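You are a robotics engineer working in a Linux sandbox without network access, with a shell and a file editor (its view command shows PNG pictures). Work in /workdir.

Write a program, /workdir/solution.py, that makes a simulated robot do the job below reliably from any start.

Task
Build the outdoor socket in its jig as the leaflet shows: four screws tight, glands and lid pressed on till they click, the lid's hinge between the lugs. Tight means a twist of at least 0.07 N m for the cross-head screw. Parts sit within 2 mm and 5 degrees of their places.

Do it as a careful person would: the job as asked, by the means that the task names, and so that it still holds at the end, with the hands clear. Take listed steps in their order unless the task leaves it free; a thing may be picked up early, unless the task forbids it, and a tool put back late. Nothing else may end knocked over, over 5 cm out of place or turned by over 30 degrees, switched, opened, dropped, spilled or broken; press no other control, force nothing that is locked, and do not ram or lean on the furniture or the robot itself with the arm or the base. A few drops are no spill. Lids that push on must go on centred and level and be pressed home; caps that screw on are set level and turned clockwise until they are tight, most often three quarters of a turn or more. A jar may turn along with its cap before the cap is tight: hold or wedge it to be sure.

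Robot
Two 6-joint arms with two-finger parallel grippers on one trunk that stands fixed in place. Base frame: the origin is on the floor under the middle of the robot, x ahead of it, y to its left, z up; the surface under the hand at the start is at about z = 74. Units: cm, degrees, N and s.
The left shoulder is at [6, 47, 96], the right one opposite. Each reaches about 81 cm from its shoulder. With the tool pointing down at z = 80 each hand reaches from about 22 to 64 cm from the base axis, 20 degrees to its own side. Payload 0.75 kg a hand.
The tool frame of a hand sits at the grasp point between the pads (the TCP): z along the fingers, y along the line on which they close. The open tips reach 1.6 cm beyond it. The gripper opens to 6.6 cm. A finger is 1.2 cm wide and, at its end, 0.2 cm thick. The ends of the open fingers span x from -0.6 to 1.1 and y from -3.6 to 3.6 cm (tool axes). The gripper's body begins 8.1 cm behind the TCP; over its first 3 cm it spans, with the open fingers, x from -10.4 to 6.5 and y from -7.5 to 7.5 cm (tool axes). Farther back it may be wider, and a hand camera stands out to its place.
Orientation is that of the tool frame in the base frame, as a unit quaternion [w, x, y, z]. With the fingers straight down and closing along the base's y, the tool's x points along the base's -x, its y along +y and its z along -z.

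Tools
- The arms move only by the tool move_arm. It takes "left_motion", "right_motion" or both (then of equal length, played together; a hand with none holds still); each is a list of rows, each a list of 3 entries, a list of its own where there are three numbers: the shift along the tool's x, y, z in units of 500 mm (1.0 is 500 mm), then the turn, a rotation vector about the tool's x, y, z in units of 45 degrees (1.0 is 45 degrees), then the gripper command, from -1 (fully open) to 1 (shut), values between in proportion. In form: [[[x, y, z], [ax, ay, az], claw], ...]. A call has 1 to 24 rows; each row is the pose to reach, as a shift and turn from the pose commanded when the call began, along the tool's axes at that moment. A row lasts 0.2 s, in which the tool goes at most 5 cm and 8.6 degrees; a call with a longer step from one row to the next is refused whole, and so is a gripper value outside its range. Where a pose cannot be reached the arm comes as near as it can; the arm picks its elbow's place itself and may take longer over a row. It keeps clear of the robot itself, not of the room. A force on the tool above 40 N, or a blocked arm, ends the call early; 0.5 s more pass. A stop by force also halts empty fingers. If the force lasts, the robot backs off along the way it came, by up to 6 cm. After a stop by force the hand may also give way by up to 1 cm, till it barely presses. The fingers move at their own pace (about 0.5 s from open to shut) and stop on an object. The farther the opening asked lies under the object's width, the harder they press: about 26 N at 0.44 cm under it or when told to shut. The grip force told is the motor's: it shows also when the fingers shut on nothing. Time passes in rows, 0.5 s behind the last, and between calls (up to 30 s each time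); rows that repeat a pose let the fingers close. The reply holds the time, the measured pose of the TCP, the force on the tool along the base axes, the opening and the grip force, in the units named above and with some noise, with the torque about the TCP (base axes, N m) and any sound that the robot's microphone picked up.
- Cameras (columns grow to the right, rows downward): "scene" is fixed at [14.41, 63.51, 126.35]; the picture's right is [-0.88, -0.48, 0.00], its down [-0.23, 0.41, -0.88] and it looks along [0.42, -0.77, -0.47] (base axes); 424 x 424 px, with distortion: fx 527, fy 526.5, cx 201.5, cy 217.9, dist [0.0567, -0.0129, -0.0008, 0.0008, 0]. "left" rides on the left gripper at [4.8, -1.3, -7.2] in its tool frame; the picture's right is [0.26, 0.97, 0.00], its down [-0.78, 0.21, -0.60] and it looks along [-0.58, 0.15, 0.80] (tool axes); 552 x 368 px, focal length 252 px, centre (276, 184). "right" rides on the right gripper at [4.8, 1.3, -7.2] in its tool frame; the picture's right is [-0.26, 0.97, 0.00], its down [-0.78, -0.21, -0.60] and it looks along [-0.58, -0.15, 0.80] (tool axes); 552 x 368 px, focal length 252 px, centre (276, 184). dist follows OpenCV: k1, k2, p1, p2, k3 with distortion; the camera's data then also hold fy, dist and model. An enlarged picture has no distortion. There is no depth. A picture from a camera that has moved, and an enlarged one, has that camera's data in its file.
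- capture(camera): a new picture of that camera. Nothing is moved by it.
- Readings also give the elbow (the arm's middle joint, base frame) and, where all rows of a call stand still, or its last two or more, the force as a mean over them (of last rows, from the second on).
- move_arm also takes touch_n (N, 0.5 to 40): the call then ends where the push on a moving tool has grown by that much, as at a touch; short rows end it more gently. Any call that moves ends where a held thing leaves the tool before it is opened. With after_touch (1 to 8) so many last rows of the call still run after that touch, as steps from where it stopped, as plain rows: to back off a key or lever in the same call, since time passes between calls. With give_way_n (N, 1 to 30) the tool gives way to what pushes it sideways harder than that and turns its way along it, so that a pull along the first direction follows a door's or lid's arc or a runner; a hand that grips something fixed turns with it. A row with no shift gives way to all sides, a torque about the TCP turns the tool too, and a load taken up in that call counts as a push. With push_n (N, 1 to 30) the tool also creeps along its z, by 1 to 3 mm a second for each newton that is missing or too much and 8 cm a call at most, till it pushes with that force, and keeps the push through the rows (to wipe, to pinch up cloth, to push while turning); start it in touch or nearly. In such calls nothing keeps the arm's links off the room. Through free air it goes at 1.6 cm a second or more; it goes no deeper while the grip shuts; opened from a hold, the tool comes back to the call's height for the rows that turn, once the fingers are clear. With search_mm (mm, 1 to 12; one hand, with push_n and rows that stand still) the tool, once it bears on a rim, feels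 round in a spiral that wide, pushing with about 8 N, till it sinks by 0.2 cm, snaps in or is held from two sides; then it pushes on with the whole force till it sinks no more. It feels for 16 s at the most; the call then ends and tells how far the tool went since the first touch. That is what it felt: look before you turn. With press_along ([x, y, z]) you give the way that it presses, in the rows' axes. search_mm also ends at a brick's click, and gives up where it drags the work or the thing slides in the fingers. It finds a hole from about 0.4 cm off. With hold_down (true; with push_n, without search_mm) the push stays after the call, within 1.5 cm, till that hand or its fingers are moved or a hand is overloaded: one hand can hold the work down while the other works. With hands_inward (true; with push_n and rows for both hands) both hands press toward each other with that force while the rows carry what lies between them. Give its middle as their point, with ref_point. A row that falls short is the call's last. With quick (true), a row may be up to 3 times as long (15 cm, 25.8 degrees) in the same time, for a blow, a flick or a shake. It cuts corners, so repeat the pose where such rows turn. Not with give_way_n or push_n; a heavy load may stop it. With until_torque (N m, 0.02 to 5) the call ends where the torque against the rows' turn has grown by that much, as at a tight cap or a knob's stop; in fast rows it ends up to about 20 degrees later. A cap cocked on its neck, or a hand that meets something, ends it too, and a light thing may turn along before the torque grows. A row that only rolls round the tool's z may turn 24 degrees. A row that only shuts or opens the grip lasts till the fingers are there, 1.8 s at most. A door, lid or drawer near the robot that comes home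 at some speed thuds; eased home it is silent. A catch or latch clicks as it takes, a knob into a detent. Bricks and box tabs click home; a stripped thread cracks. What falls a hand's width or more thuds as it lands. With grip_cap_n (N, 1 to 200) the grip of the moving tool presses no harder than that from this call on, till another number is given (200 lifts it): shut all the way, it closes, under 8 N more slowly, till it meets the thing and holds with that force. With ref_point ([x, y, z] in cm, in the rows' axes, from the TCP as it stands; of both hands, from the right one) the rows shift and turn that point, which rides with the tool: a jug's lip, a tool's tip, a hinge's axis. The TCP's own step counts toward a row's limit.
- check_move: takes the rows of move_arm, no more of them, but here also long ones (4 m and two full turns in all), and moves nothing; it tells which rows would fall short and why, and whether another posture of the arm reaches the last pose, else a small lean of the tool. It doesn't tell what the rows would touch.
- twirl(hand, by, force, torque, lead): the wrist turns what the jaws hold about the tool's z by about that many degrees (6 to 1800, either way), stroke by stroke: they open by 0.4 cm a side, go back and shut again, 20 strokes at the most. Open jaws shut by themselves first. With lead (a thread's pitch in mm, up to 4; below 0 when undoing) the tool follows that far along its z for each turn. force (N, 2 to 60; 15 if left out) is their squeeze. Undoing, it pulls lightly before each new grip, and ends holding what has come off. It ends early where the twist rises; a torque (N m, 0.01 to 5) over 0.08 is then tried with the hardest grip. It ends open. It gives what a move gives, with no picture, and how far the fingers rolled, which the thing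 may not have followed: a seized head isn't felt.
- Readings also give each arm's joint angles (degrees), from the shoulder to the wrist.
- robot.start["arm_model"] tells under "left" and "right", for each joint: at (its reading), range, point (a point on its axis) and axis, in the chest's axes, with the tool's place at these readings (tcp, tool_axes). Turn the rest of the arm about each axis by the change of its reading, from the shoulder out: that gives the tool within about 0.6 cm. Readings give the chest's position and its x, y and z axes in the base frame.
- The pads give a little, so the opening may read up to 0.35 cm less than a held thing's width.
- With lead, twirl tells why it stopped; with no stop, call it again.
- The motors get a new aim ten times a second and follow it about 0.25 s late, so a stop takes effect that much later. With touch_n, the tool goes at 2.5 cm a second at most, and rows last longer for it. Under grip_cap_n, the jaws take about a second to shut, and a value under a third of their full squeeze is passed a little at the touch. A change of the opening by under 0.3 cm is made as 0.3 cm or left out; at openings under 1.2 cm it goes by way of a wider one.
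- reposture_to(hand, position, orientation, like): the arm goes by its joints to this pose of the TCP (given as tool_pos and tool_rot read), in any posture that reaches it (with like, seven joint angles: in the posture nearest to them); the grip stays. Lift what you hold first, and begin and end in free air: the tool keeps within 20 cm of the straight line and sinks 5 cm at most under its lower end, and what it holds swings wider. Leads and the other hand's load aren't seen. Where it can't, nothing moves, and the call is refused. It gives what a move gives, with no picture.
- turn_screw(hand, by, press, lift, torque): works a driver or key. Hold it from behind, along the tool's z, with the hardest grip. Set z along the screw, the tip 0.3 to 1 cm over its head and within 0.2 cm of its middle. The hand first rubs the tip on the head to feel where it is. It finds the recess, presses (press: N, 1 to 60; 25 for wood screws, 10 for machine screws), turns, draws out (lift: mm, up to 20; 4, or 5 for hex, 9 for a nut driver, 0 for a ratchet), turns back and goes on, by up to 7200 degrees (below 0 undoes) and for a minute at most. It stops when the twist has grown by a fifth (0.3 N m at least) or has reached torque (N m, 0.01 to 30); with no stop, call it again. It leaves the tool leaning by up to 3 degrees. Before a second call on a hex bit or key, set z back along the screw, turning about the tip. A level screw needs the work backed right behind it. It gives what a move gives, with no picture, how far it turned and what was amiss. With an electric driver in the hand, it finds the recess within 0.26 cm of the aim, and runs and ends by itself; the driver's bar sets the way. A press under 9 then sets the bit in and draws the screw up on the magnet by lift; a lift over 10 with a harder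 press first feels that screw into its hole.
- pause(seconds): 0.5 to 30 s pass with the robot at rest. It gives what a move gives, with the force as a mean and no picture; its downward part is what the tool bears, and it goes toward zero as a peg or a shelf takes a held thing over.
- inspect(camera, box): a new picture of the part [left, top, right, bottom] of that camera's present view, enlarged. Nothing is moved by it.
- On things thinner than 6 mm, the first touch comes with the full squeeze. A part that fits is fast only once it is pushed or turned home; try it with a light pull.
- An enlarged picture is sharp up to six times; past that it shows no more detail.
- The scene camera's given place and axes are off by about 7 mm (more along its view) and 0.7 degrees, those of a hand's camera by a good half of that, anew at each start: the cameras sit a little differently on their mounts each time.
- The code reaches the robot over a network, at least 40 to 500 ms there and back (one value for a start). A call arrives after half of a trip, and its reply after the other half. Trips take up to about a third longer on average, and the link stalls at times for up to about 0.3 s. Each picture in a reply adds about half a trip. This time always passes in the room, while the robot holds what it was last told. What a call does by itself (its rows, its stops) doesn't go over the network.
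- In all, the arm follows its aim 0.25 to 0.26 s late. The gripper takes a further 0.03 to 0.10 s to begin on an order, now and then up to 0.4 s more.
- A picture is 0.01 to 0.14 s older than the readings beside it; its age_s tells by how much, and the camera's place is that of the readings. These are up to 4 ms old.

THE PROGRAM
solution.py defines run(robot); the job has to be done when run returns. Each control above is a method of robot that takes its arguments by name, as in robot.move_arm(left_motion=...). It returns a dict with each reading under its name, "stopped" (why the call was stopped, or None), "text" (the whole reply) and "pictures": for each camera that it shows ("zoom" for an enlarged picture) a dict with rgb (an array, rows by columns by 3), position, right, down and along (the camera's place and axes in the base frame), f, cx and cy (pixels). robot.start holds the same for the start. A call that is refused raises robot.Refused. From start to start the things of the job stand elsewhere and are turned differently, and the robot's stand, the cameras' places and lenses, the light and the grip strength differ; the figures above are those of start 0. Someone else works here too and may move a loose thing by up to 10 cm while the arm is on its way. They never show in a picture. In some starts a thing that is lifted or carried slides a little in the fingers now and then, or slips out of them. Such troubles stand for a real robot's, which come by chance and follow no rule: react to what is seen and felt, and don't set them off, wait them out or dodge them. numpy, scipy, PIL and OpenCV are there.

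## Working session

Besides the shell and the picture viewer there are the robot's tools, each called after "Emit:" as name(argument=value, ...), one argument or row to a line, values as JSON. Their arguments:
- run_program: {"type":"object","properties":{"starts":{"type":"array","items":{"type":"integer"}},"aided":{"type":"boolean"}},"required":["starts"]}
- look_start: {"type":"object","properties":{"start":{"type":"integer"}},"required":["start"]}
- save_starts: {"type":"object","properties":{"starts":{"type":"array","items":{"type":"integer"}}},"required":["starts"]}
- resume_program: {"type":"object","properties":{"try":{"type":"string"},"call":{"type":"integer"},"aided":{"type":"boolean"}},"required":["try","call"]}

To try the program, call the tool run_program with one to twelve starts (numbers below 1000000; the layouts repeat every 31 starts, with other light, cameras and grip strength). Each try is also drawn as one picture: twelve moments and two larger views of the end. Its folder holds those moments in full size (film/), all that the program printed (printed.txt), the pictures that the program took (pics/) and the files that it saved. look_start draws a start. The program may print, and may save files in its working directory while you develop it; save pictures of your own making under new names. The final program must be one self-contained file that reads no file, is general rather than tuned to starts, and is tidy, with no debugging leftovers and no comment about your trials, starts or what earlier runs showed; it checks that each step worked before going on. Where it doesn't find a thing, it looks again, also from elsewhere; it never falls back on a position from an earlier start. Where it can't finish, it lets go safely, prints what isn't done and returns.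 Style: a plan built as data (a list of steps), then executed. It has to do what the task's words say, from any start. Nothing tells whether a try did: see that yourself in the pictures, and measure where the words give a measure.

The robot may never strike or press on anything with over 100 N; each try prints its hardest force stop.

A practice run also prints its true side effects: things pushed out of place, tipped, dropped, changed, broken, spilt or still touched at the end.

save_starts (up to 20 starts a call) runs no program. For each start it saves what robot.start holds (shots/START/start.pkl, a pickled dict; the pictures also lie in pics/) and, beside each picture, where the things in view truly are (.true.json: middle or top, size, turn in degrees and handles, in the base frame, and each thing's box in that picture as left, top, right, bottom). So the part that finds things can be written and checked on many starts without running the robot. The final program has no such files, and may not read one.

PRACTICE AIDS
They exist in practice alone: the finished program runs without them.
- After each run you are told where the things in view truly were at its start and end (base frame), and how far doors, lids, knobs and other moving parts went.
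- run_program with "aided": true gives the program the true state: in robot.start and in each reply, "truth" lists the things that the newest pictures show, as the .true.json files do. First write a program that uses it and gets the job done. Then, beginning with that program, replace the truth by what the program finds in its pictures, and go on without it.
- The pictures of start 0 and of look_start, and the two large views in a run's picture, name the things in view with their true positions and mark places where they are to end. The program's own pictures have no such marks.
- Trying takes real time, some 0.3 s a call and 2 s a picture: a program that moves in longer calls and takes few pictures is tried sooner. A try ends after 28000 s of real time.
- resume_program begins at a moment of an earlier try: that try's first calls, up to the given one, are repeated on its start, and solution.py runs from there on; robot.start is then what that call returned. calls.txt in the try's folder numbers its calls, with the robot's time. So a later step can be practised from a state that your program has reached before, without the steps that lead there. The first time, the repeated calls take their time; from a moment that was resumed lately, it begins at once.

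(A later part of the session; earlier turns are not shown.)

Emit:
run_program(
  starts=[201,202,203,204,205,206,207,208,209,210,212,214],
  aided=true,
)

```text
start 201: the program ran to its end; ended at 1413 s after 843 calls; force stops 0; side effects: none; picture: runs/073_start201/film.png
truly, at the start (base frame, cm): large socket box middle [34.5, 2.6, 76.5], turned 46.0 degrees; terminal strip middle [56.9, 0.4, 74.7], turned 47.0 degrees; large gasket middle [44.5, 13.0, 75.4], turned -90.0 degrees; large socket insert middle [64.0, 25.2, 76.2], turned 179.0 degrees; large cable gland middle [41.9, -30.4, 75.5], turned 57.0 degrees; large cable gland middle [37.9, -36.5, 75.5], turned 57.0 degrees; cross-head screw middle [39.4, -26.6, 75.2], turned 57.0 degrees; cross-head screw middle [37.4, -29.6, 75.2], turned 57.0 degrees; cross-head screw middle [35.4, -32.6, 75.2], turned 57.0 degrees; cross-head screw middle [33.4, -35.7, 75.2], turned 57.0 degrees; large socket lid middle [55.0, 16.0, 74.6], turned 122.0 degrees; electric cross screwdriver middle [58.1, -29.1, 89.9], turned -89.0 degrees; way bar (green end pushed in: it drives in; red: o middle [57.6, -29.1, 84.8], slid to 0.5 (shut -0.5, open 0.5); cross screwdriver middle [58.4, -37.5, 84.1], turned -89.0 degrees; gasket rest middle [44.5, 13.0, 74.6], turned -90.0 degrees; screw stand middle [38.2, -32.4, 74.6], turned -123.0 degrees
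truly, at the end (base frame, cm): large socket box middle [50.4, -15.1, 77.9], turned -90.0 degrees; terminal strip middle [50.3, -15.1, 76.4], turned 0.0 degrees; large gasket middle [50.4, -15.0, 80.5], turned 0.0 degrees; large socket insert middle [50.5, -15.0, 79.9], turned -90.0 degrees; large cable gland middle [50.4, -11.8, 77.3], turned 180.0 degrees; large cable gland middle [50.4, -18.3, 77.3], turned 180.0 degrees; cross-head screw middle [52.7, -12.8, 80.4], turned 144.0 degrees; cross-head screw middle [52.7, -17.3, 80.4], turned 169.0 degrees; cross-head screw middle [48.1, -12.8, 80.4], turned -59.0 degrees; cross-head screw middle [48.1, -17.3, 80.4], turned 44.0 degrees; large socket lid middle [50.4, -15.0, 81.6], turned -90.0 degrees; spring clip middle [45.4, 33.4, 77.7], turned -90.0 degrees; screw stand middle [38.4, -32.2, 74.6], turned -124.0 degrees; spring clip middle [45.4, 37.8, 77.7], turned -90.0 degrees; electric cross screwdriver middle [58.4, -29.1, 89.9], turned -94.0 degrees; pillar thumb nut middle [45.4, 42.2, 76.7], turned 90.0 degrees
truly, parts that move: way bar (green end pushed in: it drives in; red: o slides from -5 (shut) to 5 (open) mm: 5 at the start, 5 to 5 on the way, 5 at the end; electric cross screwdriver shaft turns from 0 (shut) to 360 (open) degrees: -0 at the start, -9605.1 to 0.3 on the way, -9601.9 at the end
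ALL DONE

start 202: the program ran to its end; ended at 1889 s after 1039 calls; force stops 0; side effects: none; picture: runs/073_start202/film.png
truly, at the start (base frame, cm): large socket box middle [30.8, 3.9, 76.5], turned 41.0 degrees; terminal strip middle [50.5, 17.2, 74.7], turned -91.0 degrees; large gasket middle [38.2, 30.4, 75.4], turned -73.0 degrees; large socket insert middle [59.6, -10.0, 76.2], turned 35.0 degrees; large cable gland middle [43.3, -19.3, 75.5], turned 69.0 degrees; large cable gland middle [40.7, -26.1, 75.5], turned 69.0 degrees; cross-head screw middle [40.0, -16.2, 75.2], turned 69.0 degrees; cross-head screw middle [38.7, -19.5, 75.2], turned 69.0 degrees; cross-head screw middle [37.4, -22.9, 75.2], turned 69.0 degrees; cross-head screw middle [36.2, -26.3, 75.2], turned 69.0 degrees; large socket lid middle [55.9, 9.5, 74.6], turned 80.0 degrees; electric cross screwdriver middle [58.6, -22.7, 89.9], turned -78.0 degrees; way bar (green end pushed in: it drives in; red: o middle [58.2, -22.7, 84.8], slid to 0.5 (shut -0.5, open 0.5); screw stand middle [40.1, -22.1, 74.6], turned -111.0 degrees; cross screwdriver middle [60.5, -30.8, 84.1], turned -78.0 degrees; electric cross screwdriver shaft middle [58.7, -22.6, 79.5], turned to -0.0 degrees (shut 0.0, open 360.0)
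truly, at the end (base frame, cm): large socket box middle [50.4, -5.0, 77.9], turned -90.0 degrees; terminal strip middle [50.4, -5.0, 76.4], turned -180.0 degrees; large gasket middle [50.4, -5.1, 80.5], turned 90.0 degrees; large socket insert middle [50.5, -5.0, 79.9], turned -90.0 degrees; large cable gland middle [50.4, -1.8, 77.3], turned 0.0 degrees; large cable gland middle [50.4, -8.3, 77.3], turned 180.0 degrees; cross-head screw middle [52.7, -2.8, 80.4], turned -83.0 degrees; cross-head screw middle [52.7, -7.3, 80.4], turned -145.0 degrees; cross-head screw middle [48.1, -2.8, 80.4], turned 116.0 degrees; cross-head screw middle [48.1, -7.3, 80.4], turned 122.0 degrees; large socket lid middle [50.4, -5.0, 81.6], turned -89.0 degrees; gasket rest middle [38.1, 30.4, 74.6], turned -73.0 degrees; screw stand middle [40.0, -21.8, 74.6], turned -112.0 degrees; spring clip middle [45.4, 43.4, 77.7], turned -90.0 degrees; electric cross screwdriver middle [59.0, -22.3, 89.9], turned -87.0 degrees; spring clip middle [45.4, 47.8, 77.7], turned -90.0 degrees
truly, parts that move: way bar (green end pushed in: it drives in; red: o slides from -5 (shut) to 5 (open) mm: 5 at the start, 5 to 5 on the way, 5 at the end; electric cross screwdriver shaft turns from 0 (shut) to 360 (open) degrees: -0 at the start, -9432.3 to 2.2 on the way, -9431.1 at the end
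ALL DONE

start 203: the program ran to its end; ended at 1639 s after 988 calls; force stops 0; side effects: none; picture: runs/073_start203/film.png
truly, at the start (base frame, cm): large socket box middle [37.1, 7.0, 76.5], turned 173.0 degrees; terminal strip middle [36.1, -5.3, 74.7], turned -89.0 degrees; large gasket middle [38.3, 21.4, 75.4], turned -92.0 degrees; large socket insert middle [25.8, 16.9, 76.2], turned 119.0 degrees; large cable gland middle [42.1, -23.5, 75.5], turned 86.0 degrees; large cable gland middle [41.6, -30.7, 75.5], turned 86.0 degrees; cross-head screw middle [38.0, -21.4, 75.2], turned 86.0 degrees; cross-head screw middle [37.7, -25.0, 75.2], turned 86.0 degrees; cross-head screw middle [37.5, -28.6, 75.2], turned 86.0 degrees; cross-head screw middle [37.3, -32.2, 75.2], turned 86.0 degrees; large socket lid middle [52.8, 19.8, 74.6], turned 173.0 degrees; screw stand middle [39.8, -27.1, 74.6], turned -94.0 degrees; electric cross screwdriver middle [63.1, -25.4, 89.9], turned -110.0 degrees; cross screwdriver middle [60.3, -33.2, 84.1], turned -110.0 degrees; way bar (green end pushed in: it drives in; red: o middle [62.6, -25.2, 84.8], slid to 0.5 (shut -0.5, open 0.5); gasket rest middle [38.3, 21.4, 74.6], turned -92.0 degrees
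truly, at the end (base frame, cm): large socket box middle [50.4, -5.0, 77.9], turned -90.0 degrees; terminal strip middle [50.4, -5.0, 76.4], turned -1.0 degrees; large gasket middle [50.5, -5.0, 80.5], turned -90.0 degrees; large socket insert middle [50.5, -5.0, 79.9], turned -90.0 degrees; large cable gland middle [50.4, -1.7, 77.3], turned 0.0 degrees; large cable gland middle [50.4, -8.2, 77.3], turned 180.0 degrees; cross-head screw middle [52.7, -2.7, 80.4], turned 173.0 degrees; cross-head screw middle [52.7, -7.3, 80.4], turned -152.0 degrees; cross-head screw middle [48.1, -2.7, 80.4], turned 137.0 degrees; cross-head screw middle [48.1, -7.3, 80.4], turned 73.0 degrees; large socket lid middle [50.4, -5.0, 81.6], turned -90.0 degrees; screw stand middle [39.9, -27.0, 74.6], turned -94.0 degrees; gasket rest middle [38.3, 21.4, 74.6], turned -92.0 degrees; spring clip middle [45.4, 43.4, 77.7], turned -90.0 degrees; spring clip middle [45.4, 47.8, 77.7], turned -90.0 degrees; cross screwdriver middle [60.2, -33.2, 84.1], turned -110.0 degrees
truly, parts that move: way bar (green end pushed in: it drives in; red: o slides from -5 (shut) to 5 (open) mm: 5 at the start, 5 to 5 on the way, 5 at the end; electric cross screwdriver shaft turns from 0 (shut) to 360 (open) degrees: -0 at the start, -9526.3 to -0 on the way, -9525.7 at the end
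TROUBLE in 3 set the box into the jig : the box slipped out of the fingers
TROUBLE in 7 lay the gasket on the box : the gasket slipped out of the fingers
ALL DONE

start 204: the program ran to its end; ended at 1255 s after 764 calls; force stops 0; side effects: none; picture: runs/073_start204/film.png
truly, at the start (base frame, cm): large socket box middle [41.2, 9.0, 76.5], turned 131.0 degrees; terminal strip middle [38.4, -3.5, 74.7], turned 76.0 degrees; large gasket middle [44.5, 32.6, 75.4], turned -95.0 degrees; large socket insert middle [36.5, -11.1, 76.2], turned 169.0 degrees; large cable gland middle [45.9, -25.0, 75.5], turned 96.0 degrees; large cable gland middle [46.7, -32.1, 75.5], turned 96.0 degrees; large socket lid middle [46.6, 22.0, 74.6], turned 105.0 degrees; electric cross screwdriver middle [60.5, -20.8, 89.9], turned -88.0 degrees; way bar (green end pushed in: it drives in; red: o middle [60.0, -20.8, 84.8], slid to 0.5 (shut -0.5, open 0.5); screw stand middle [44.3, -28.9, 74.6], turned -84.0 degrees; gasket rest middle [44.5, 32.6, 74.6], turned -95.0 degrees; cross screwdriver middle [60.9, -29.1, 84.1], turned -88.0 degrees; electric cross screwdriver shaft middle [60.5, -20.7, 79.5], turned to -0.0 degrees (shut 0.0, open 360.0); tool block middle [60.7, -25.0, 77.5], turned -88.0 degrees; spring clip middle [45.4, 43.4, 77.7], turned -90.0 degrees
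truly, at the end (base frame, cm): large socket box middle [50.4, -5.0, 77.9], turned 90.0 degrees; terminal strip middle [50.4, -5.0, 76.4], turned -1.0 degrees; large gasket middle [50.4, -5.0, 80.5], turned 180.0 degrees; large socket insert middle [50.6, -5.0, 79.9], turned -90.0 degrees; large cable gland middle [50.5, -1.7, 77.3], turned 0.0 degrees; large cable gland middle [50.4, -8.3, 77.3], turned 0.0 degrees; cross-head screw middle [52.7, -2.7, 80.4], turned 172.0 degrees; cross-head screw middle [52.7, -7.3, 80.4], turned -133.0 degrees; cross-head screw middle [48.2, -2.7, 80.4], turned 171.0 degrees; cross-head screw middle [48.1, -7.2, 80.4], turned 66.0 degrees; large socket lid middle [50.4, -5.0, 81.7], turned -90.0 degrees; screw stand middle [44.2, -28.8, 74.6], turned -86.0 degrees; gasket rest middle [44.4, 32.7, 74.6], turned -94.0 degrees; spring clip middle [45.4, 43.4, 77.7], turned -90.0 degrees; electric cross screwdriver middle [60.3, -20.6, 89.9], turned -87.0 degrees; spring clip middle [45.4, 47.8, 77.7], turned -90.0 degrees
truly, parts that move: way bar (green end pushed in: it drives in; red: o slides from -5 (shut) to 5 (open) mm: 5 at the start, 5 to 5 on the way, 5 at the end; electric cross screwdriver shaft turns from 0 (shut) to 360 (open) degrees: -0 at the start, -9466 to -0 on the way, -9465.4 at the end
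ALL DONE

start 205: the program ran to its end; ended at 1483 s after 920 calls; force stops 0; side effects: none; picture: runs/073_start205/film.png
truly, at the start (base frame, cm): large socket box middle [39.6, 9.2, 76.5], turned 72.0 degrees; terminal strip middle [50.0, 10.8, 74.7], turned -69.0 degrees; large gasket middle [43.9, 32.4, 75.4], turned -105.0 degrees; large socket insert middle [34.0, -5.7, 76.2], turned 160.0 degrees; large cable gland middle [45.4, -20.5, 75.5], turned 60.0 degrees; large cable gland middle [41.9, -26.7, 75.5], turned 60.0 degrees; cross-head screw middle [42.7, -16.8, 75.2], turned 60.0 degrees; cross-head screw middle [40.9, -20.0, 75.2], turned 60.0 degrees; cross-head screw middle [39.1, -23.1, 75.2], turned 60.0 degrees; cross-head screw middle [37.3, -26.2, 75.2], turned 60.0 degrees; large socket lid middle [61.8, 6.3, 74.6], turned -27.0 degrees; gasket rest middle [43.9, 32.4, 74.6], turned -105.0 degrees; electric cross screwdriver middle [60.0, -21.7, 89.9], turned -86.0 degrees; screw stand middle [41.9, -22.7, 74.6], turned -120.0 degrees; way bar (green end pushed in: it drives in; red: o middle [59.5, -21.7, 84.8], slid to 0.5 (shut -0.5, open 0.5); spring clip middle [45.4, 43.4, 77.7], turned -90.0 degrees
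truly, at the end (base frame, cm): large socket box middle [50.4, -5.0, 77.9], turned 90.0 degrees; terminal strip middle [50.5, -5.0, 76.4], turned 0.0 degrees; large gasket middle [50.4, -5.0, 80.5], turned -180.0 degrees; large socket insert middle [50.6, -5.0, 79.9], turned -90.0 degrees; large cable gland middle [50.4, -1.8, 77.3], turned 0.0 degrees; large cable gland middle [50.4, -8.3, 77.3], turned 180.0 degrees; cross-head screw middle [52.7, -2.8, 80.4], turned -75.0 degrees; cross-head screw middle [52.7, -7.3, 80.4], turned -144.0 degrees; cross-head screw middle [48.2, -2.7, 80.4], turned 135.0 degrees; cross-head screw middle [48.1, -7.3, 80.4], turned 39.0 degrees; large socket lid middle [50.4, -5.0, 81.6], turned -91.0 degrees; screw stand middle [42.0, -22.4, 74.6], turned -121.0 degrees; gasket rest middle [43.8, 32.3, 74.6], turned -105.0 degrees; spring clip middle [45.4, 43.4, 77.7], turned -90.0 degrees; electric cross screwdriver middle [59.9, -21.5, 89.9], turned -85.0 degrees; spring clip middle [45.4, 47.8, 77.7], turned -90.0 degrees
truly, parts that move: way bar (green end pushed in: it drives in; red: o slides from -5 (shut) to 5 (open) mm: 5 at the start, 5 to 5 on the way, 5 at the end; electric cross screwdriver shaft turns from 0 (shut) to 360 (open) degrees: -0 at the start, -9411.7 to -0 on the way, -9409.5 at the end
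TROUBLE in 7 lay the gasket on the box : the gasket slipped out of the fingers
TROUBLE in 16 drive screw 3 tight : screw 3 did not run in tight
ALL DONE

start 206: the program ran to its end; ended at 2387 s after 1417 calls; force stops 0; side effects: none; picture: runs/073_start206/film.png
truly, at the start (base frame, cm): large socket box middle [45.0, 11.1, 76.5], turned -150.0 degrees; terminal strip middle [51.6, -14.2, 74.7], turned 73.0 degrees; large gasket middle [43.1, 26.4, 75.4], turned -70.0 degrees; large socket insert middle [55.5, 6.8, 76.2], turned 149.0 degrees; large cable gland middle [37.7, -15.7, 75.5], turned 89.0 degrees; large cable gland middle [37.5, -22.9, 75.5], turned 89.0 degrees; cross-head screw middle [33.6, -13.7, 75.2], turned 89.0 degrees; cross-head screw middle [33.5, -17.3, 75.2], turned 89.0 degrees; cross-head screw middle [33.4, -20.9, 75.2], turned 89.0 degrees; cross-head screw middle [33.3, -24.5, 75.2], turned 89.0 degrees; large socket lid middle [55.0, 16.7, 74.6], turned 153.0 degrees; gasket rest middle [43.1, 26.4, 74.6], turned -70.0 degrees; screw stand middle [35.6, -19.3, 74.6], turned -91.0 degrees; electric cross screwdriver middle [60.8, -23.6, 89.9], turned -90.0 degrees; way bar (green end pushed in: it drives in; red: o middle [60.3, -23.6, 84.8], slid to 0.5 (shut -0.5, open 0.5); spring clip middle [45.4, 43.4, 77.7], turned -90.0 degrees
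truly, at the end (base frame, cm): large socket box middle [50.4, -5.0, 77.9], turned 90.0 degrees; large gasket middle [50.4, -5.0, 80.5], turned -180.0 degrees; large socket insert middle [50.5, -5.0, 79.9], turned -90.0 degrees; large cable gland middle [50.4, -1.7, 77.3], turned -180.0 degrees; large cable gland middle [50.4, -8.3, 77.3], turned -180.0 degrees; cross-head screw middle [52.7, -2.7, 80.4], turned -88.0 degrees; cross-head screw middle [52.7, -7.3, 80.4], turned -154.0 degrees; cross-head screw middle [48.1, -2.7, 80.4], turned 130.0 degrees; cross-head screw middle [48.1, -7.3, 80.4], turned 151.0 degrees; large socket lid middle [50.4, -5.0, 81.6], turned -90.0 degrees; screw stand middle [35.7, -18.8, 74.6], turned -91.0 degrees; gasket rest middle [43.0, 26.5, 74.6], turned -70.0 degrees; spring clip middle [45.4, 43.4, 77.7], turned -90.0 degrees; spring clip middle [45.4, 47.8, 77.7], turned -90.0 degrees; electric cross screwdriver middle [61.0, -23.8, 89.9], turned -90.0 degrees; cross screwdriver middle [60.9, -32.0, 84.1], turned -90.0 degrees
truly, parts that move: way bar (green end pushed in: it drives in; red: o slides from -5 (shut) to 5 (open) mm: 5 at the start, 5 to 5 on the way, 5 at the end; electric cross screwdriver shaft turns from 0 (shut) to 360 (open) degrees: -0 at the start, -9526.9 to -0 on the way, -9525.8 at the end
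TROUBLE in 3 set the box into the jig : the box slipped out of the fingers
TROUBLE in 3 set the box into the jig : the box slipped out of the fingers
TROUBLE in 5 press in the right gland : the right gland slipped out of the fingers
TROUBLE in 7 lay the gasket on the box : the gasket slipped out of the fingers
TROUBLE in 13 drive screw 1 tight : screw 1 did not run in tight
ALL DONE

start 207: the program ran to its end; ended at 1547 s after 951 calls; force stops 0; side effects: none; picture: runs/073_start207/film.png
truly, at the start (base frame, cm): large socket box middle [31.8, -1.4, 76.5], turned 115.0 degrees; terminal strip middle [32.6, 13.7, 74.7], turned 153.0 degrees; large gasket middle [46.1, 27.3, 75.4], turned -121.0 degrees; large socket insert middle [48.7, 7.6, 76.2], turned -157.0 degrees; large cable gland middle [35.5, -18.9, 75.5], turned 114.0 degrees; large cable gland middle [38.4, -25.5, 75.5], turned 114.0 degrees; cross-head screw middle [30.9, -19.0, 75.2], turned 114.0 degrees; cross-head screw middle [32.4, -22.3, 75.2], turned 114.0 degrees; cross-head screw middle [33.9, -25.6, 75.2], turned 114.0 degrees; cross-head screw middle [35.3, -28.9, 75.2], turned 114.0 degrees; large socket lid middle [49.8, 16.6, 74.6], turned 2.0 degrees; electric cross screwdriver middle [58.4, -20.4, 89.9], turned -87.0 degrees; screw stand middle [35.2, -23.1, 74.6], turned -66.0 degrees; way bar (green end pushed in: it drives in; red: o middle [57.9, -20.4, 84.8], slid to 0.5 (shut -0.5, open 0.5); cross screwdriver middle [58.9, -28.7, 84.1], turned -87.0 degrees; electric cross screwdriver shaft middle [58.5, -20.3, 79.5], turned to -0.0 degrees (shut 0.0, open 360.0)
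truly, at the end (base frame, cm): large socket box middle [50.4, -5.0, 77.9], turned -90.0 degrees; terminal strip middle [50.4, -4.9, 76.4], turned 0.0 degrees; large gasket middle [50.4, -5.0, 80.5], turned 90.0 degrees; large socket insert middle [50.6, -5.0, 79.9], turned -90.0 degrees; large cable gland middle [50.4, -1.7, 77.3], turned 0.0 degrees; large cable gland middle [50.4, -8.3, 77.3], turned 0.0 degrees; cross-head screw middle [52.7, -2.7, 80.4], turned -75.0 degrees; cross-head screw middle [52.7, -7.3, 80.4], turned 90.0 degrees; cross-head screw middle [48.2, -2.7, 80.4], turned 25.0 degrees; cross-head screw middle [48.2, -7.3, 80.4], turned 166.0 degrees; large socket lid middle [50.4, -5.0, 81.6], turned -89.0 degrees; screw stand middle [35.2, -23.0, 74.6], turned -64.0 degrees; electric cross screwdriver middle [58.1, -20.0, 89.9], turned -86.0 degrees; spring clip middle [45.4, 43.4, 77.7], turned -90.0 degrees; gasket rest middle [46.1, 27.2, 74.6], turned -121.0 degrees; cross screwdriver middle [58.9, -28.7, 84.1], turned -87.0 degrees
truly, parts that move: way bar (green end pushed in: it drives in; red: o slides from -5 (shut) to 5 (open) mm: 5 at the start, 5 to 5 on the way, 5 at the end; electric cross screwdriver shaft turns from 0 (shut) to 360 (open) degrees: -0 at the start, -9611.9 to 2.2 on the way, -9609.4 at the end
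ALL DONE

start 208: the program ran to its end; ended at 1402 s after 864 calls; force stops 0; side effects: none; picture: runs/073_start208/film.png
truly, at the start (base frame, cm): large socket box middle [34.4, 4.1, 76.5], turned 102.0 degrees; terminal strip middle [56.1, 9.0, 74.7], turned -132.0 degrees; large gasket middle [53.9, 27.9, 75.4], turned -68.0 degrees; large socket insert middle [30.8, 19.7, 76.2], turned -6.0 degrees; large cable gland middle [48.4, -23.5, 75.5], turned 96.0 degrees; large cable gland middle [49.1, -30.7, 75.5], turned 96.0 degrees; cross-head screw middle [44.0, -22.2, 75.2], turned 96.0 degrees; cross-head screw middle [44.4, -25.7, 75.2], turned 96.0 degrees; cross-head screw middle [44.8, -29.3, 75.2], turned 96.0 degrees; cross-head screw middle [45.1, -32.9, 75.2], turned 96.0 degrees; large socket lid middle [47.2, 10.1, 74.6], turned 146.0 degrees; electric cross screwdriver middle [60.4, -20.2, 89.9], turned -99.0 degrees; cross screwdriver middle [59.1, -28.5, 84.1], turned -99.0 degrees; way bar (green end pushed in: it drives in; red: o middle [59.9, -20.1, 84.8], slid to 0.5 (shut -0.5, open 0.5); screw stand middle [46.8, -27.4, 74.6], turned -84.0 degrees; electric cross screwdriver shaft middle [60.4, -20.2, 79.5], turned to -0.0 degrees (shut 0.0, open 360.0)
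truly, at the end (base frame, cm): large socket box middle [50.4, -5.0, 77.9], turned 90.0 degrees; terminal strip middle [50.3, -5.1, 76.4], turned 179.0 degrees; large gasket middle [50.4, -5.0, 80.5], turned -90.0 degrees; large socket insert middle [50.5, -5.0, 79.9], turned -90.0 degrees; large cable gland middle [50.4, -1.8, 77.3], turned -180.0 degrees; large cable gland middle [50.4, -8.3, 77.3], turned 0.0 degrees; cross-head screw middle [52.6, -2.8, 80.4], turned -171.0 degrees; cross-head screw middle [52.7, -7.3, 80.4], turned 95.0 degrees; cross-head screw middle [48.1, -2.8, 80.4], turned 16.0 degrees; cross-head screw middle [48.1, -7.3, 80.4], turned -139.0 degrees; large socket lid middle [50.4, -5.0, 81.6], turned -89.0 degrees; spring clip middle [45.4, 43.4, 77.7], turned -90.0 degrees; spring clip middle [45.4, 47.8, 77.7], turned -90.0 degrees; cross screwdriver middle [59.1, -28.5, 84.1], turned -99.0 degrees; screw stand middle [46.8, -27.4, 74.6], turned -85.0 degrees; electric cross screwdriver middle [60.5, -19.9, 89.9], turned -96.0 degrees
truly, parts that move: way bar (green end pushed in: it drives in; red: o slides from -5 (shut) to 5 (open) mm: 5 at the start, 5 to 5 on the way, 5 at the end; electric cross screwdriver shaft turns from 0 (shut) to 360 (open) degrees: -0 at the start, -9442.1 to 0.4 on the way, -9440.8 at the end
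ALL DONE

start 209: the program ran to its end; ended at 1641 s after 948 calls; force stops 0; side effects: none; picture: runs/073_start209/film.png
truly, at the start (base frame, cm): large socket box middle [38.0, -3.5, 76.5], turned 160.0 degrees; terminal strip middle [58.1, 21.1, 74.7], turned 126.0 degrees; large gasket middle [47.7, 23.5, 75.4], turned -129.0 degrees; large socket insert middle [63.2, 0.2, 76.2], turned -86.0 degrees; large cable gland middle [45.8, -23.0, 75.5], turned 73.0 degrees; large cable gland middle [43.6, -29.9, 75.5], turned 73.0 degrees; cross-head screw middle [42.3, -20.0, 75.2], turned 73.0 degrees; cross-head screw middle [41.2, -23.5, 75.2], turned 73.0 degrees; cross-head screw middle [40.2, -26.9, 75.2], turned 73.0 degrees; cross-head screw middle [39.1, -30.4, 75.2], turned 73.0 degrees; large socket lid middle [63.5, 11.0, 74.6], turned 27.0 degrees; gasket rest middle [47.7, 23.5, 74.6], turned -129.0 degrees; electric cross screwdriver middle [58.7, -20.0, 89.9], turned -78.0 degrees; screw stand middle [42.8, -26.0, 74.6], turned -107.0 degrees; way bar (green end pushed in: it drives in; red: o middle [58.3, -20.1, 84.8], slid to 0.5 (shut -0.5, open 0.5); cross screwdriver middle [60.5, -28.1, 84.1], turned -78.0 degrees
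truly, at the end (base frame, cm): large socket box middle [50.4, -5.0, 77.9], turned 90.0 degrees; terminal strip middle [50.3, -5.0, 76.4], turned 180.0 degrees; large gasket middle [50.4, -5.0, 80.5], turned 90.0 degrees; large socket insert middle [50.5, -5.0, 79.9], turned -90.0 degrees; large cable gland middle [50.4, -1.7, 77.3], turned 0.0 degrees; large cable gland middle [50.4, -8.2, 77.3], turned 180.0 degrees; cross-head screw middle [52.7, -2.7, 80.4], turned 164.0 degrees; cross-head screw middle [52.7, -7.3, 80.4], turned -138.0 degrees; cross-head screw middle [48.1, -2.7, 80.4], turned 124.0 degrees; cross-head screw middle [48.1, -7.2, 80.4], turned 124.0 degrees; large socket lid middle [50.4, -5.0, 81.6], turned -90.0 degrees; screw stand middle [42.7, -25.8, 74.6], turned -107.0 degrees; electric cross screwdriver middle [58.8, -19.9, 89.9], turned -71.0 degrees; spring clip middle [45.4, 43.4, 77.7], turned -90.0 degrees; cross screwdriver middle [60.4, -28.2, 84.1], turned -78.0 degrees; gasket rest middle [47.6, 23.5, 74.6], turned -129.0 degrees
truly, parts that move: way bar (green end pushed in: it drives in; red: o slides from -5 (shut) to 5 (open) mm: 5 at the start, 5 to 5 on the way, 5 at the end; electric cross screwdriver shaft turns from 0 (shut) to 360 (open) degrees: -0 at the start, -9713.9 to -0 on the way, -9713.9 at the end
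TROUBLE in 8 set the insert on the gasket : the insert slipped out of the fingers
ALL DONE

start 210: the program ran to its end; ended at 1925 s after 1106 calls; force stops 0; side effects: none; picture: runs/073_start210/film.png
truly, at the start (base frame, cm): large socket box middle [46.6, 11.9, 76.5], turned -10.0 degrees; terminal strip middle [35.6, 23.0, 74.7], turned 101.0 degrees; large gasket middle [50.1, 31.1, 75.4], turned -114.0 degrees; large socket insert middle [39.1, 1.5, 76.2], turned -15.0 degrees; large cable gland middle [46.9, -26.5, 75.5], turned 66.0 degrees; large cable gland middle [44.0, -33.1, 75.5], turned 66.0 degrees; cross-head screw middle [43.8, -23.1, 75.2], turned 66.0 degrees; cross-head screw middle [42.4, -26.4, 75.2], turned 66.0 degrees; cross-head screw middle [40.9, -29.7, 75.2], turned 66.0 degrees; cross-head screw middle [39.4, -33.0, 75.2], turned 66.0 degrees; large socket lid middle [56.2, 14.8, 74.6], turned -116.0 degrees; electric cross screwdriver middle [58.3, -21.3, 89.9], turned -91.0 degrees; cross screwdriver middle [58.2, -29.7, 84.1], turned -91.0 degrees; way bar (green end pushed in: it drives in; red: o middle [57.8, -21.3, 84.8], slid to 0.5 (shut -0.5, open 0.5); screw stand middle [43.6, -29.0, 74.6], turned -114.0 degrees; electric cross screwdriver shaft middle [58.3, -21.3, 79.5], turned to -0.0 degrees (shut 0.0, open 360.0)
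truly, at the end (base frame, cm): large socket box middle [50.5, -4.9, 77.9], turned -90.0 degrees; terminal strip middle [50.4, -4.9, 76.4], turned -1.0 degrees; large gasket middle [50.5, -4.9, 80.5], turned -90.0 degrees; large socket insert middle [50.5, -5.0, 79.9], turned -90.0 degrees; large cable gland middle [50.4, -1.7, 77.3], turned 0.0 degrees; large cable gland middle [50.5, -8.2, 77.3], turned 180.0 degrees; cross-head screw middle [52.7, -2.7, 80.4], turned 147.0 degrees; cross-head screw middle [52.7, -7.2, 80.4], turned -145.0 degrees; cross-head screw middle [48.2, -2.7, 80.4], turned 121.0 degrees; cross-head screw middle [48.2, -7.2, 80.4], turned 126.0 degrees; large socket lid middle [50.4, -5.0, 81.6], turned -90.0 degrees; screw stand middle [43.5, -29.0, 74.6], turned -114.0 degrees; electric cross screwdriver middle [58.3, -21.2, 89.9], turned -90.0 degrees; spring clip middle [45.4, 43.4, 77.7], turned -90.0 degrees; cross screwdriver middle [58.1, -29.7, 84.1], turned -90.0 degrees; way bar (green end pushed in: it drives in; red: o middle [57.7, -21.2, 84.9], slid to 0.5 (shut -0.5, open 0.5)
truly, parts that move: way bar (green end pushed in: it drives in; red: o slides from -5 (shut) to 5 (open) mm: 5 at the start, 5 to 5 on the way, 5 at the end; electric cross screwdriver shaft turns from 0 (shut) to 360 (open) degrees: -0 at the start, -9426.2 to -0 on the way, -9425.5 at the end
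TROUBLE in 7 lay the gasket on the box : the gasket slipped out of the fingers
TROUBLE in 7 lay the gasket on the box : the gasket slipped out of the fingers
TROUBLE in 8 set the insert on the gasket : the insert slipped out of the fingers
ALL DONE

start 212: the program ran to its end; ended at 1614 s after 1033 calls; force stops 0; side effects: none; picture: runs/073_start212/film.png
truly, at the start (base frame, cm): large socket box middle [38.6, 6.7, 76.5], turned -140.0 degrees; terminal strip middle [49.4, 5.5, 74.7], turned 113.0 degrees; large gasket middle [37.8, 28.9, 75.4], turned -76.0 degrees; large socket insert middle [41.8, -9.6, 76.2], turned 94.0 degrees; large cable gland middle [40.0, -22.8, 75.5], turned 121.0 degrees; large cable gland middle [43.8, -28.9, 75.5], turned 121.0 degrees; cross-head screw middle [35.5, -23.4, 75.2], turned 121.0 degrees; cross-head screw middle [37.4, -26.5, 75.2], turned 121.0 degrees; cross-head screw middle [39.2, -29.6, 75.2], turned 121.0 degrees; cross-head screw middle [41.1, -32.6, 75.2], turned 121.0 degrees; large socket lid middle [54.7, 20.7, 74.6], turned -95.0 degrees; electric cross screwdriver middle [59.9, -24.1, 89.9], turned -84.0 degrees; screw stand middle [40.2, -27.0, 74.6], turned -59.0 degrees; way bar (green end pushed in: it drives in; red: o middle [59.5, -24.1, 84.8], slid to 0.5 (shut -0.5, open 0.5); gasket rest middle [37.8, 28.9, 74.6], turned -76.0 degrees; electric cross screwdriver shaft middle [60.0, -24.0, 79.5], turned to -0.0 degrees (shut 0.0, open 360.0)
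truly, at the end (base frame, cm): large socket box middle [50.4, -5.0, 77.9], turned -90.0 degrees; terminal strip middle [50.5, -5.0, 76.4], turned 0.0 degrees; large gasket middle [50.4, -5.0, 80.5], turned 90.0 degrees; large socket insert middle [50.5, -5.0, 79.9], turned -90.0 degrees; large cable gland middle [50.4, -1.7, 77.3], turned 0.0 degrees; large cable gland middle [50.4, -8.2, 77.3], turned 180.0 degrees; cross-head screw middle [52.7, -2.7, 80.4], turned 166.0 degrees; cross-head screw middle [52.7, -7.3, 80.4], turned 128.0 degrees; cross-head screw middle [48.1, -2.7, 80.4], turned 28.0 degrees; cross-head screw middle [48.1, -7.3, 80.4], turned 108.0 degrees; large socket lid middle [50.4, -5.0, 81.6], turned -90.0 degrees; gasket rest middle [37.8, 28.8, 74.6], turned -76.0 degrees; screw stand middle [40.1, -27.0, 74.6], turned -58.0 degrees; spring clip middle [45.4, 43.4, 77.7], turned -90.0 degrees; electric cross screwdriver middle [59.9, -23.8, 89.9], turned -86.0 degrees; spring clip middle [45.4, 47.8, 77.7], turned -90.0 degrees
truly, parts that move: way bar (green end pushed in: it drives in; red: o slides from -5 (shut) to 5 (open) mm: 5 at the start, 5 to 5 on the way, 5 at the end; electric cross screwdriver shaft turns from 0 (shut) to 360 (open) degrees: -0 at the start, -9698.6 to 0.4 on the way, -9698.6 at the end
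TROUBLE in 5 press in the right gland : the right gland slipped out of the fingers
TROUBLE in 9 stand screw 1 in its hole : the screw 1 does not sit right
ALL DONE

start 214: the program ran to its end; ended at 1548 s after 938 calls; force stops 0; side effects: none; picture: runs/073_start214/film.png
truly, at the start (base frame, cm): large socket box middle [37.1, 14.7, 76.5], turned 170.0 degrees; terminal strip middle [49.7, 19.9, 74.7], turned -126.0 degrees; large gasket middle [51.6, 31.0, 75.4], turned -114.0 degrees; large socket insert middle [62.2, 7.6, 76.2], turned 164.0 degrees; large cable gland middle [54.9, -20.3, 75.5], turned 93.0 degrees; large cable gland middle [55.3, -27.5, 75.5], turned 93.0 degrees; cross-head screw middle [50.6, -18.8, 75.2], turned 93.0 degrees; large socket lid middle [66.5, 21.0, 74.6], turned -119.0 degrees; electric cross screwdriver middle [65.9, -22.8, 89.9], turned -93.0 degrees; screw stand middle [53.1, -24.2, 74.6], turned -87.0 degrees; gasket rest middle [51.6, 31.0, 74.6], turned -114.0 degrees; way bar (green end pushed in: it drives in; red: o middle [65.5, -22.8, 84.8], slid to 0.5 (shut -0.5, open 0.5); cross screwdriver middle [65.6, -31.2, 84.1], turned -93.0 degrees; spring clip middle [50.4, 43.4, 77.7], turned -90.0 degrees; electric cross screwdriver shaft middle [66.0, -22.8, 79.5], turned to -0.0 degrees (shut 0.0, open 360.0)
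truly, at the end (base frame, cm): large socket box middle [55.4, -5.1, 77.9], turned 90.0 degrees; terminal strip middle [55.4, -5.1, 76.4], turned 180.0 degrees; large gasket middle [55.4, -5.0, 80.5], turned 90.0 degrees; large socket insert middle [55.5, -5.1, 79.9], turned -90.0 degrees; large cable gland middle [55.4, -1.8, 77.3], turned 0.0 degrees; large cable gland middle [55.4, -8.3, 77.3], turned 0.0 degrees; cross-head screw middle [57.7, -2.8, 80.4], turned -113.0 degrees; cross-head screw middle [57.7, -7.3, 80.4], turned -81.0 degrees; cross-head screw middle [53.1, -2.8, 80.4], turned -131.0 degrees; cross-head screw middle [53.1, -7.3, 80.4], turned -52.0 degrees; large socket lid middle [55.4, -5.1, 81.6], turned -90.0 degrees; spring clip middle [50.4, 43.4, 77.7], turned -90.0 degrees; gasket rest middle [51.5, 31.0, 74.6], turned -114.0 degrees; spring clip middle [50.4, 47.8, 77.7], turned -90.0 degrees; screw stand middle [53.1, -24.0, 74.6], turned -87.0 degrees; electric cross screwdriver middle [66.0, -22.7, 89.9], turned -92.0 degrees
truly, parts that move: way bar (green end pushed in: it drives in; red: o slides from -5 (shut) to 5 (open) mm: 5 at the start, 5 to 5 on the way, 5 at the end; electric cross screwdriver shaft turns from 0 (shut) to 360 (open) degrees: -0 at the start, -9589.2 to -0 on the way, -9589.2 at the end
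ALL DONE
```

```bash
cd /workdir; awk "/^STEP 16 /,/^STEP 17 /" runs/073_start205/dev.txt | grep -v "chi \|jaws\|MARK\|doubt" | cut -c1-170 | head -60; echo; awk "/^STEP 13 /,/^STEP 14 /" runs/073_start206/dev.txt | grep -v "chi \|jaws\|MARK\|doubt" | cut -c1-170 | tail -48
```

```text
STEP 16 drive screw 3 tight
  [747 p209] r sees jig 0.80 n1048 reach 0.3 d [-0.01 -0.02 -0.03] [ 0.   0.2 -0.1]
  [748 p210] r sees screw 3 0.66 n92 reach 0.4 d [0.02 0.01 0.  ] [-0.2 -0.  -0. ]
  [749 p211] r sees electric driver 0.85 n460 reach 0.2 d [ 0.02 -0.01  0.03] [-0.1 -0.1  0.1]
  [750 p212] r sees jig 0.79 n1048 reach 0.3 d [-0.02 -0.03 -0.03] [-0.   0.2 -0. ]
  line up [-0.26  0.16  1.62] [-0.3 -0.4  0.4]
[752] settle (array([ 0.06, -0.08,  0.05]), array([ 0.01,  0.22, -0.14]))
  [753 p213] r sees electric driver 0.87 n460 reach 0.2 d [0.   0.02 0.  ] [ 0.1 -0.   0.1]
  [754 p214] r sees jig 0.78 n1020 reach 0.2 d [-0.02  0.06  0.  ] [0.1 0.2 0. ]
  line up [ 0.01 -0.11  0.04] [-0.   0.2 -0.1]
[760] settle (array([0.01, 0.02, 0.16]), array([-0.08, -0.24,  0.17]))
   feel left -0.14 short 0.07 [ 0.1  -0.    0.07] [-0.2  0.3  0.8]
   feel left -0.34 short 0.05 [0.09 0.01 0.05] [-0.9 -0.3  1.9]
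  [764]  heard: click
   drive [ 0.06 -0.01 -0.37] [ 0.67 -1.11 11.79]
TROUBLE in 16 drive screw 3 tight : screw 3 did not run in tight
  [770 p215] r sees jig 0.79 n1028 reach 0.2 d [-0.   -0.   -0.02] [ 0.3 -0.1 -0.1]
  [771 p216] r sees screw 3 0.72 n94 reach 0.4 d [-0.14 -0.04 -0.11] [-0.  -0.1 -0. ]
  [772 p217] r sees electric driver 0.83 n437 reach 0.2 d [-0.03  0.03 -0.38] [ 0.1  1.5 -0.1]
  [773 p218] r sees jig 0.80 n1040 reach 0.3 d [-0.01 -0.01 -0.03] [ 0.2  0.  -0. ]
  line up [-0.26  0.42  1.1 ] [0.3 1.8 0.5]
[774] settle (array([ 0.07, -0.13,  0.14]), array([-0.01,  0.28, -0.2 ]))
  [775 p219] r sees electric driver 0.86 n440 reach 0.2 d [ 0.01 -0.01 -0.02] [-0.  -0.  -0.1]
  [776 p220] r sees jig 0.77 n1082 reach 0.2 d [-0.01 -0.01 -0.01] [ 0.2  0.  -0.1]
  line up [ 0.01 -0.12  0.12] [-0.1  0.3 -0.3]
[777] settle (array([ 0.01, -0.02, -0.1 ]), array([ 0.02, -0.12, -0.16]))
   feel left -0.40 short -0.32 [ 0.04 -0.02 -0.32] [ 0.3 -0.   0.1]
   feel left -0.60 short -0.52 [ 0.06 -0.02 -0.52] [ 0.3 -0.1 -0.4]
   feel left -0.80 short -0.62 [ 0.1   0.05 -0.62] [-0.4  0.2  0.8]
   feel left -1.00 short -0.69 [ 0.13  0.07 -0.69] [-1.  -0.6  2.1]
  [782]  heard: click
   drive [ 0.08  0.12 -0.75] [ 1.44  0.39 10.26]
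CPU 5
STEP 17 put the driver back

STEP 13 drive screw 1 tight
  [1146 p299] r sees electric driver 0.87 n299 reach 1.5 d [ 0.39 -0.03 -0.07] [-0.4 -0.5  1.1]
  [1148 p300] r sees electric driver 0.92 n258 reach 0.6 d [ 0.16 -0.04  0.05] [ 0.  -0.7 -0.3]
  [1150 p301] r sees electric driver 0.95 n267 reach 0.6 d [ 0.09 -0.03 -0.02] [ 0.  -0.3 -0.3]
[1152] settle (array([-0.11, -0.11, -0.03]), array([-0.01, -0.11,  0.13]))
  [1156 p302] r sees electric driver 0.79 n458 reach 0.6 d [ 0.31 -0.02 -0.03] [ 0.4 -1.   0. ]
  [1159 p303] r sees jig 0.91 n800 reach 0.4 d [-0.03  0.08  0.08] [0.6 0.2 0.3]
  [1160 p304] r sees screw 1 0.55 n96 reach 0.4 d [-0.04 -0.04  0.02] [-0.  -0.1 -0. ]
  [1161 p305] r sees electric driver 0.89 n461 reach 0.2 d [0.03 0.02 0.  ] [ 0.1 -0.1  0.2]
  [1162 p306] r sees jig 0.91 n812 reach 0.3 d [-0.02  0.    0.01] [0.2 0.1 0.1]
  line up [ 0.19 -0.01  1.42] [-1.  -0.9 -0.5]
[1164] settle (array([ 0.06, -0.02, -0.01]), array([ 0.04, -0.11,  0.05]))
  [1165 p307] r sees electric driver 0.88 n465 reach 0.2 d [ 0.   -0.01 -0.  ] [-0. -0.  0.]
  [1166 p308] r sees jig 0.91 n761 reach 0.2 d [0.01 0.07 0.05] [0.2 0.1 0.1]
  line up [ 0.07 -0.06 -0.04] [-0.1 -0.1  0.1]
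[1170] settle (array([ 0.  , -0.03, -0.09]), array([ 0.  , -0.1 ,  0.14]))
   feel left -0.40 short -0.22 [ 0.06  0.01 -0.22] [-0.7 -0.2  0.9]
   feel left -0.60 short -0.24 [ 0.11  0.01 -0.24] [-0.5 -0.2  0.9]
   feel left -0.80 short -0.42 [ 0.14  0.07 -0.42] [-1.8 -1.6  2.9]
  [1175]  heard: click
   drive [-0.32  0.12 -0.83] [ 0.   -0.66 10.36]
TROUBLE in 13 drive screw 1 tight : screw 1 did not run in tight
  [1181 p309] r sees jig 0.90 n850 reach 0.2 d [-0.01  0.   -0.02] [-0.4  0.1 -0.3]
  [1182 p310] r sees screw 1 0.70 n94 reach 0.4 d [-0.09  0.04 -0.04] [-0. -0.  0.]
  [1183 p311] r sees electric driver 0.88 n455 reach 0.2 d [ 0.37 -0.04  0.05] [-0.2 -1.3  0.8]
  [1184 p312] r sees jig 0.91 n863 reach 0.3 d [-0.01 -0.01  0.02] [-0.2  0.1 -0.1]
  line up [ 0.37 -0.08  1.82] [ 0.3 -1.4  1.4]
[1185] settle (array([ 0.04, -0.06, -0.01]), array([-0.07, -0.26, -0.17]))
  [1186 p313] r sees electric driver 0.87 n467 reach 0.2 d [ 0.05  0.   -0.02] [ 0.  -0.2  0.1]
  [1187 p314] r sees jig 0.85 n823 reach 0.2 d [0.01 0.09 0.  ] [ 0.  0. -0.]
  line up [ 0.15 -0.15 -0.03] [-0.1 -0.4 -0.1]
[1188] settle (array([ 0.01, -0.02,  0.03]), array([-0.05,  0.26, -0.01]))
  [1189 p315] r sees electric driver 0.88 n468 reach 0.2 d [ 0.02  0.   -0.01] [ 0.  -0.1 -0. ]
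  [1190 p316] r sees jig 0.81 n952 reach 0.2 d [-0.01 -0.01  0.02] [-0.   0.1  0. ]
  line up [-0.03 -0.01  0.01] [-0.   0.2 -0.1]
[1196] settle (array([-0.02, -0.01,  0.08]), array([-0.02,  0.02, -0.22]))
   feel left -0.22 short -0.12 [-0.01 -0.01 -0.12] [-0.1 -0.4  0.3]
   feel left -0.42 short -0.49 [-0.02 -0.02 -0.49] [-0.5 -1.2  0. ]
   feel left -0.62 short -0.57 [ 0.   -0.01 -0.57] [-0.3 -0.6  0.7]
   feel left -0.82 short -0.66 [ 0.11  0.03 -0.66] [ 0.3 -0.8  1.1]
   feel left -1.02 short -0.67 [ 0.11  0.03 -0.67] [-1.3 -1.6  2.2]
  [1202]  heard: click
   drive [ 0.09 -0.04 -0.75] [ 0.5  -0.24 11.01]
CPU 7
STEP 14 drive screw 4 tight
```

```bash
cd /workdir && cat src/10_geom.py src/20_shape.py; awk 'length>130 {print FILENAME": "FNR": "length}' src/*.py | wc -l;  awk 'length>120' src/*.py | wc -l; awk '{if (length>m) m=length} END {print m}' src/*.py
```

```text
"""Builds the outdoor socket in its jig.

Lengths are in cm and angles in degrees.  Poses are 4x4 matrices.  Every part has a
frame that is parallel to the jig's once the part is in place: x toward the lugs,
y along the glands, z up.
"""
import contextlib
import copy
import functools
import itertools
import math

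import cv2
import numpy as np
from scipy.optimize import least_squares
from scipy.spatial import ConvexHull, cKDTree
from scipy.spatial.transform import Rotation

inv = np.linalg.inv
norm = np.linalg.norm
X, Y, Z = np.eye(3)
TABLE = 74.0
BACK = 70.5          # the hands keep before this line, behind which the leaflet stands
TRUNK = (18.5, 83.5)  # how far the robot's own body comes forward, and up
CORNERS = [(-1, -1), (-1, 1), (1, 1), (1, -1)]


# ---------------------------------------------------------------- geometry

def rot(vector):
    """Rotation matrix of a rotation vector."""
    return cv2.Rodrigues(np.radians(np.asarray(vector, float)))[0]


def rotvec(R):
    return np.degrees(Rotation.from_matrix(R[:3, :3]).as_rotvec())


def pose(p=(0, 0, 0), R=None):
    T = np.eye(4)
    T[:3, 3] = p
    if R is not None:
        T[:3, :3] = R[:3, :3]
    return T


def turned(vector):
    return pose(R=rot(vector))


def flat(x, y, z, yaw=0.0):
    return pose((x, y, z), rot(Z * yaw))


def apply(T, points):
    return np.asarray(points, float) @ T[:3, :3].T + T[:3, 3]


def unit(v):
    return v / np.maximum(norm(v, axis=-1, keepdims=True), 1e-12)


def wrap(angle, period=360.0):
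    return (angle + period / 2) % period - period / 2


def yaw_of(T):
    return np.degrees(np.arctan2(T[1, 0] - T[0, 1], T[0, 0] + T[1, 1]))


def angle_between(a, b):
    return np.degrees(np.arctan2(norm(np.cross(a, b)), a @ b))


def swing(a, b):
    """The smallest rotation that takes direction a to direction b."""
    return rot(unit(np.cross(a, b)) * angle_between(a, b))


def levelled(T, up=Z):
    """The pose T tipped about its origin till its own direction `up` is the vertical."""
    return pose(T[:3, 3], swing(T[:3, :3] @ up, Z) @ T[:3, :3])


def twist(d):
    """Pose of a six-vector: shift, then rotation vector."""
    return pose(d[:3], rot(d[3:]))


def untwist(T):
    return np.r_[T[:3, 3], rotvec(T)]


def pointing(yaw, lean):
    """Tool axes with the fingers down, leaning by `lean` toward the heading `yaw`."""
    return rot(Z * yaw) @ rot(-Y * lean) @ np.diag([-1.0, 1.0, -1.0])


# ---------------------------------------------------------------- shapes

# Where two materials meet, the one that comes first here tells the edge's look:
# weights of log red, green and blue that give a higher sum on its side.
LOOKS = {
    'blue': (-0.7, 0.0, 0.7), 'red': (0.7, -0.7, 0.0), 'yellow': (0.3, 0.3, -0.6), 'brass': (0.7, 0.0, -0.7),
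    'hole': (0.0, -0.3, -0.7), 'black': (-0.6, -0.4, 0.0), 'white': (-0.5, 0.0, 1.2),
    'bright': (0.0, 0.3, 0.7), 'slate': (-0.9, -0.2, 0.2), 'steel': (-0.7, 0.0, 1.1),
    'brown': (1.0, -3.0, 1.8), 'wood': (0.0, 0.0, 0.0), 'plain': (0.0, 0.0, 0.0),
}
MATERIAL = {name: i for i, name in enumerate(LOOKS)}
LOOK = np.array(list(LOOKS.values()), np.float32)


def ring(radius, n=32, at=(0, 0), phase=0.0):
    a = np.radians(phase + np.arange(n) * 360 / n)
    return np.c_[np.cos(a), np.sin(a)] * radius + at


def rounded(hx, hy, r=0.0, at=(0, 0), n=5):
    """Outline of a rectangle with round corners, anticlockwise."""
    out = []
    for k, (sx, sy) in enumerate([(1, 1), (-1, 1), (-1, -1), (1, -1)]):
        a = np.radians(90 * k + np.linspace(0, 90, n if r else 1))
        out.append(np.c_[sx * (hx - r) + r * np.cos(a), sy * (hy - r) + r * np.sin(a)])
    return np.vstack(out) + at


def at_height(outline, z):
    return np.c_[outline, np.full(len(outline), z)]


def prism(outline, z0, z1):
    return np.vstack([at_height(outline, z0), at_height(outline, z1)])


def lathe(profile, n=32, at=(0, 0)):
    return np.vstack([at_height(ring(r, n, at), z) for r, z in profile])


def bevelled(hx, hy, z0, z1, r, at=(0, 0)):
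    """A block with all of its edges rounded."""
    out = []
    for a in np.radians([0, 30, 60, 85]):
        cut, rise = r * (1 - np.cos(a)), r * (1 - np.sin(a))
        out.append(prism(rounded(hx - cut, hy - cut, r - cut, at, 4), z0 + rise, z1 - rise))
    return np.vstack(out)


class Solid:
    """A convex piece of a shape.  `show`: 0 only hides, 1 gives its outline, 2 creases too."""

    def __init__(self, points, material, show=2):
        hull = ConvexHull(points)
        self.points = hull.points[hull.vertices]
        self.material, self.show = MATERIAL[material], show
        eq = hull.equations
        self.planes = eq[np.unique(eq.round(5), axis=0, return_index=True)[1]]
        face, k = np.nonzero(hull.neighbors > np.arange(len(eq))[:, None])
        other = hull.neighbors[face, k]
        bend = np.sum(eq[face, :3] * eq[other, :3], 1)
        keep = bend < 0.99999
        face, k, other = face[keep], k[keep], other[keep]
        self.a = hull.points[hull.simplices[face, (k + 1) % 3]]
        self.b = hull.points[hull.simplices[face, (k + 2) % 3]]
        self.faces = eq[face], eq[other]
        self.sharp = bend[keep] < 0.6

    def moved(self, T):
        return Solid(apply(T, self.points), list(LOOKS)[self.material], self.show)

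    def edges(self, eye):
        """Ends of the edges that may show, a direction across each, and its being a crease."""
        one, two = (f[:, :3] @ eye + f[:, 3] > 0 for f in self.faces)
        crease = one & two & self.sharp & (self.show > 1)
        keep = ((one != two) | crease) & (self.show > 0)
        out = np.where(crease[:, None], self.faces[0][:, :3] - self.faces[1][:, :3],
                       self.faces[0][:, :3] + self.faces[1][:, :3])
        return self.a[keep], self.b[keep], out[keep], crease[keep]


class Mark:
    """A closed outline on a face.  With a depth it is a hole that one sees through."""

    def __init__(self, outline, z, material, frame=None, depth=0.0, inside=True):
        frame = np.eye(4) if frame is None else frame
        self.a = apply(frame, at_height(outline, z))
        self.b = np.roll(self.a, -1, 0)
        self.up = frame[:3, 2]
        self.out = unit(np.cross(self.b - self.a, self.up))
        self.material, self.depth, self.inside = MATERIAL[material], depth, inside

    def moved(self, T):
        mark, R = copy.copy(self), T[:3, :3].T
        mark.a, mark.b, mark.up, mark.out = apply(T, self.a), apply(T, self.b), self.up @ R, self.out @ R
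        return mark

    def edges(self, eye):
        """Ends of the edges, the direction away from the material, and how far each is sunk."""
        sight = unit(eye - self.a)
        rise = sight @ self.up
        far_wall = (np.sum(sight * self.out, 1) < 0) * self.depth
        keep = rise > 0.3
        if self.depth:
            centre = self.a.mean(0)
            shift = (sight / np.maximum(rise, 0.1)[:, None] - self.up) * self.depth
            moved = self.a + np.where(far_wall[:, None] > 0, shift, -shift)
            keep &= norm(moved - centre, axis=1) < norm(self.a - centre, axis=1)
        out = self.out if self.inside else -self.out
        return self.a[keep], self.b[keep], out[keep], far_wall[keep]


class Shape:
    """Convex solids and marks in one frame."""

    def __init__(self, solids, marks=()):
        self.solids, self.marks = list(solids), list(marks)
        self.points = np.vstack([s.points for s in self.solids])
        self.low, self.high = self.points.min(0), self.points.max(0)
        self.centre = (self.low + self.high) / 2
        self.planes = np.vstack([s.planes for s in self.solids]).astype(np.float32)
        self.first = np.cumsum([0] + [len(s.planes) for s in self.solids])[:-1]
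        self.materials = np.array([s.material for s in self.solids])
        for s in self.solids:
            for one, two in (s.faces, s.faces[::-1]):
                s.sharp &= self.distance((s.a + s.b) / 2 + 0.03 * one[:, :3] - 0.02 * two[:, :3]) > 0

    def cast(self, eye, rays):
        """For each ray eye + t * ray: the first t at which it hits, and the material there."""
        height = self.planes[:, :3] @ eye.astype(np.float32) + self.planes[:, 3]
        rate = self.planes[:, :3] @ rays.T.astype(np.float32)
        rate[rate == 0] = 1e-9
        t = -height[:, None] / rate
        enter = np.maximum.reduceat(np.where(rate < 0, t, -np.inf), self.first)
        leave = np.minimum.reduceat(np.where(rate > 0, t, np.inf), self.first)
        enter[(enter >= leave) | (enter < 0)] = np.inf
        return enter.min(0), self.materials[enter.argmin(0)]

    def distance(self, points):
        """How far outside the points are (a lower bound near corners; below 0 inside)."""
        height = self.planes[:, :3] @ points.T.astype(np.float32) + self.planes[:, 3:]
        return np.maximum.reduceat(height, self.first).min(0)

13
63
139
```

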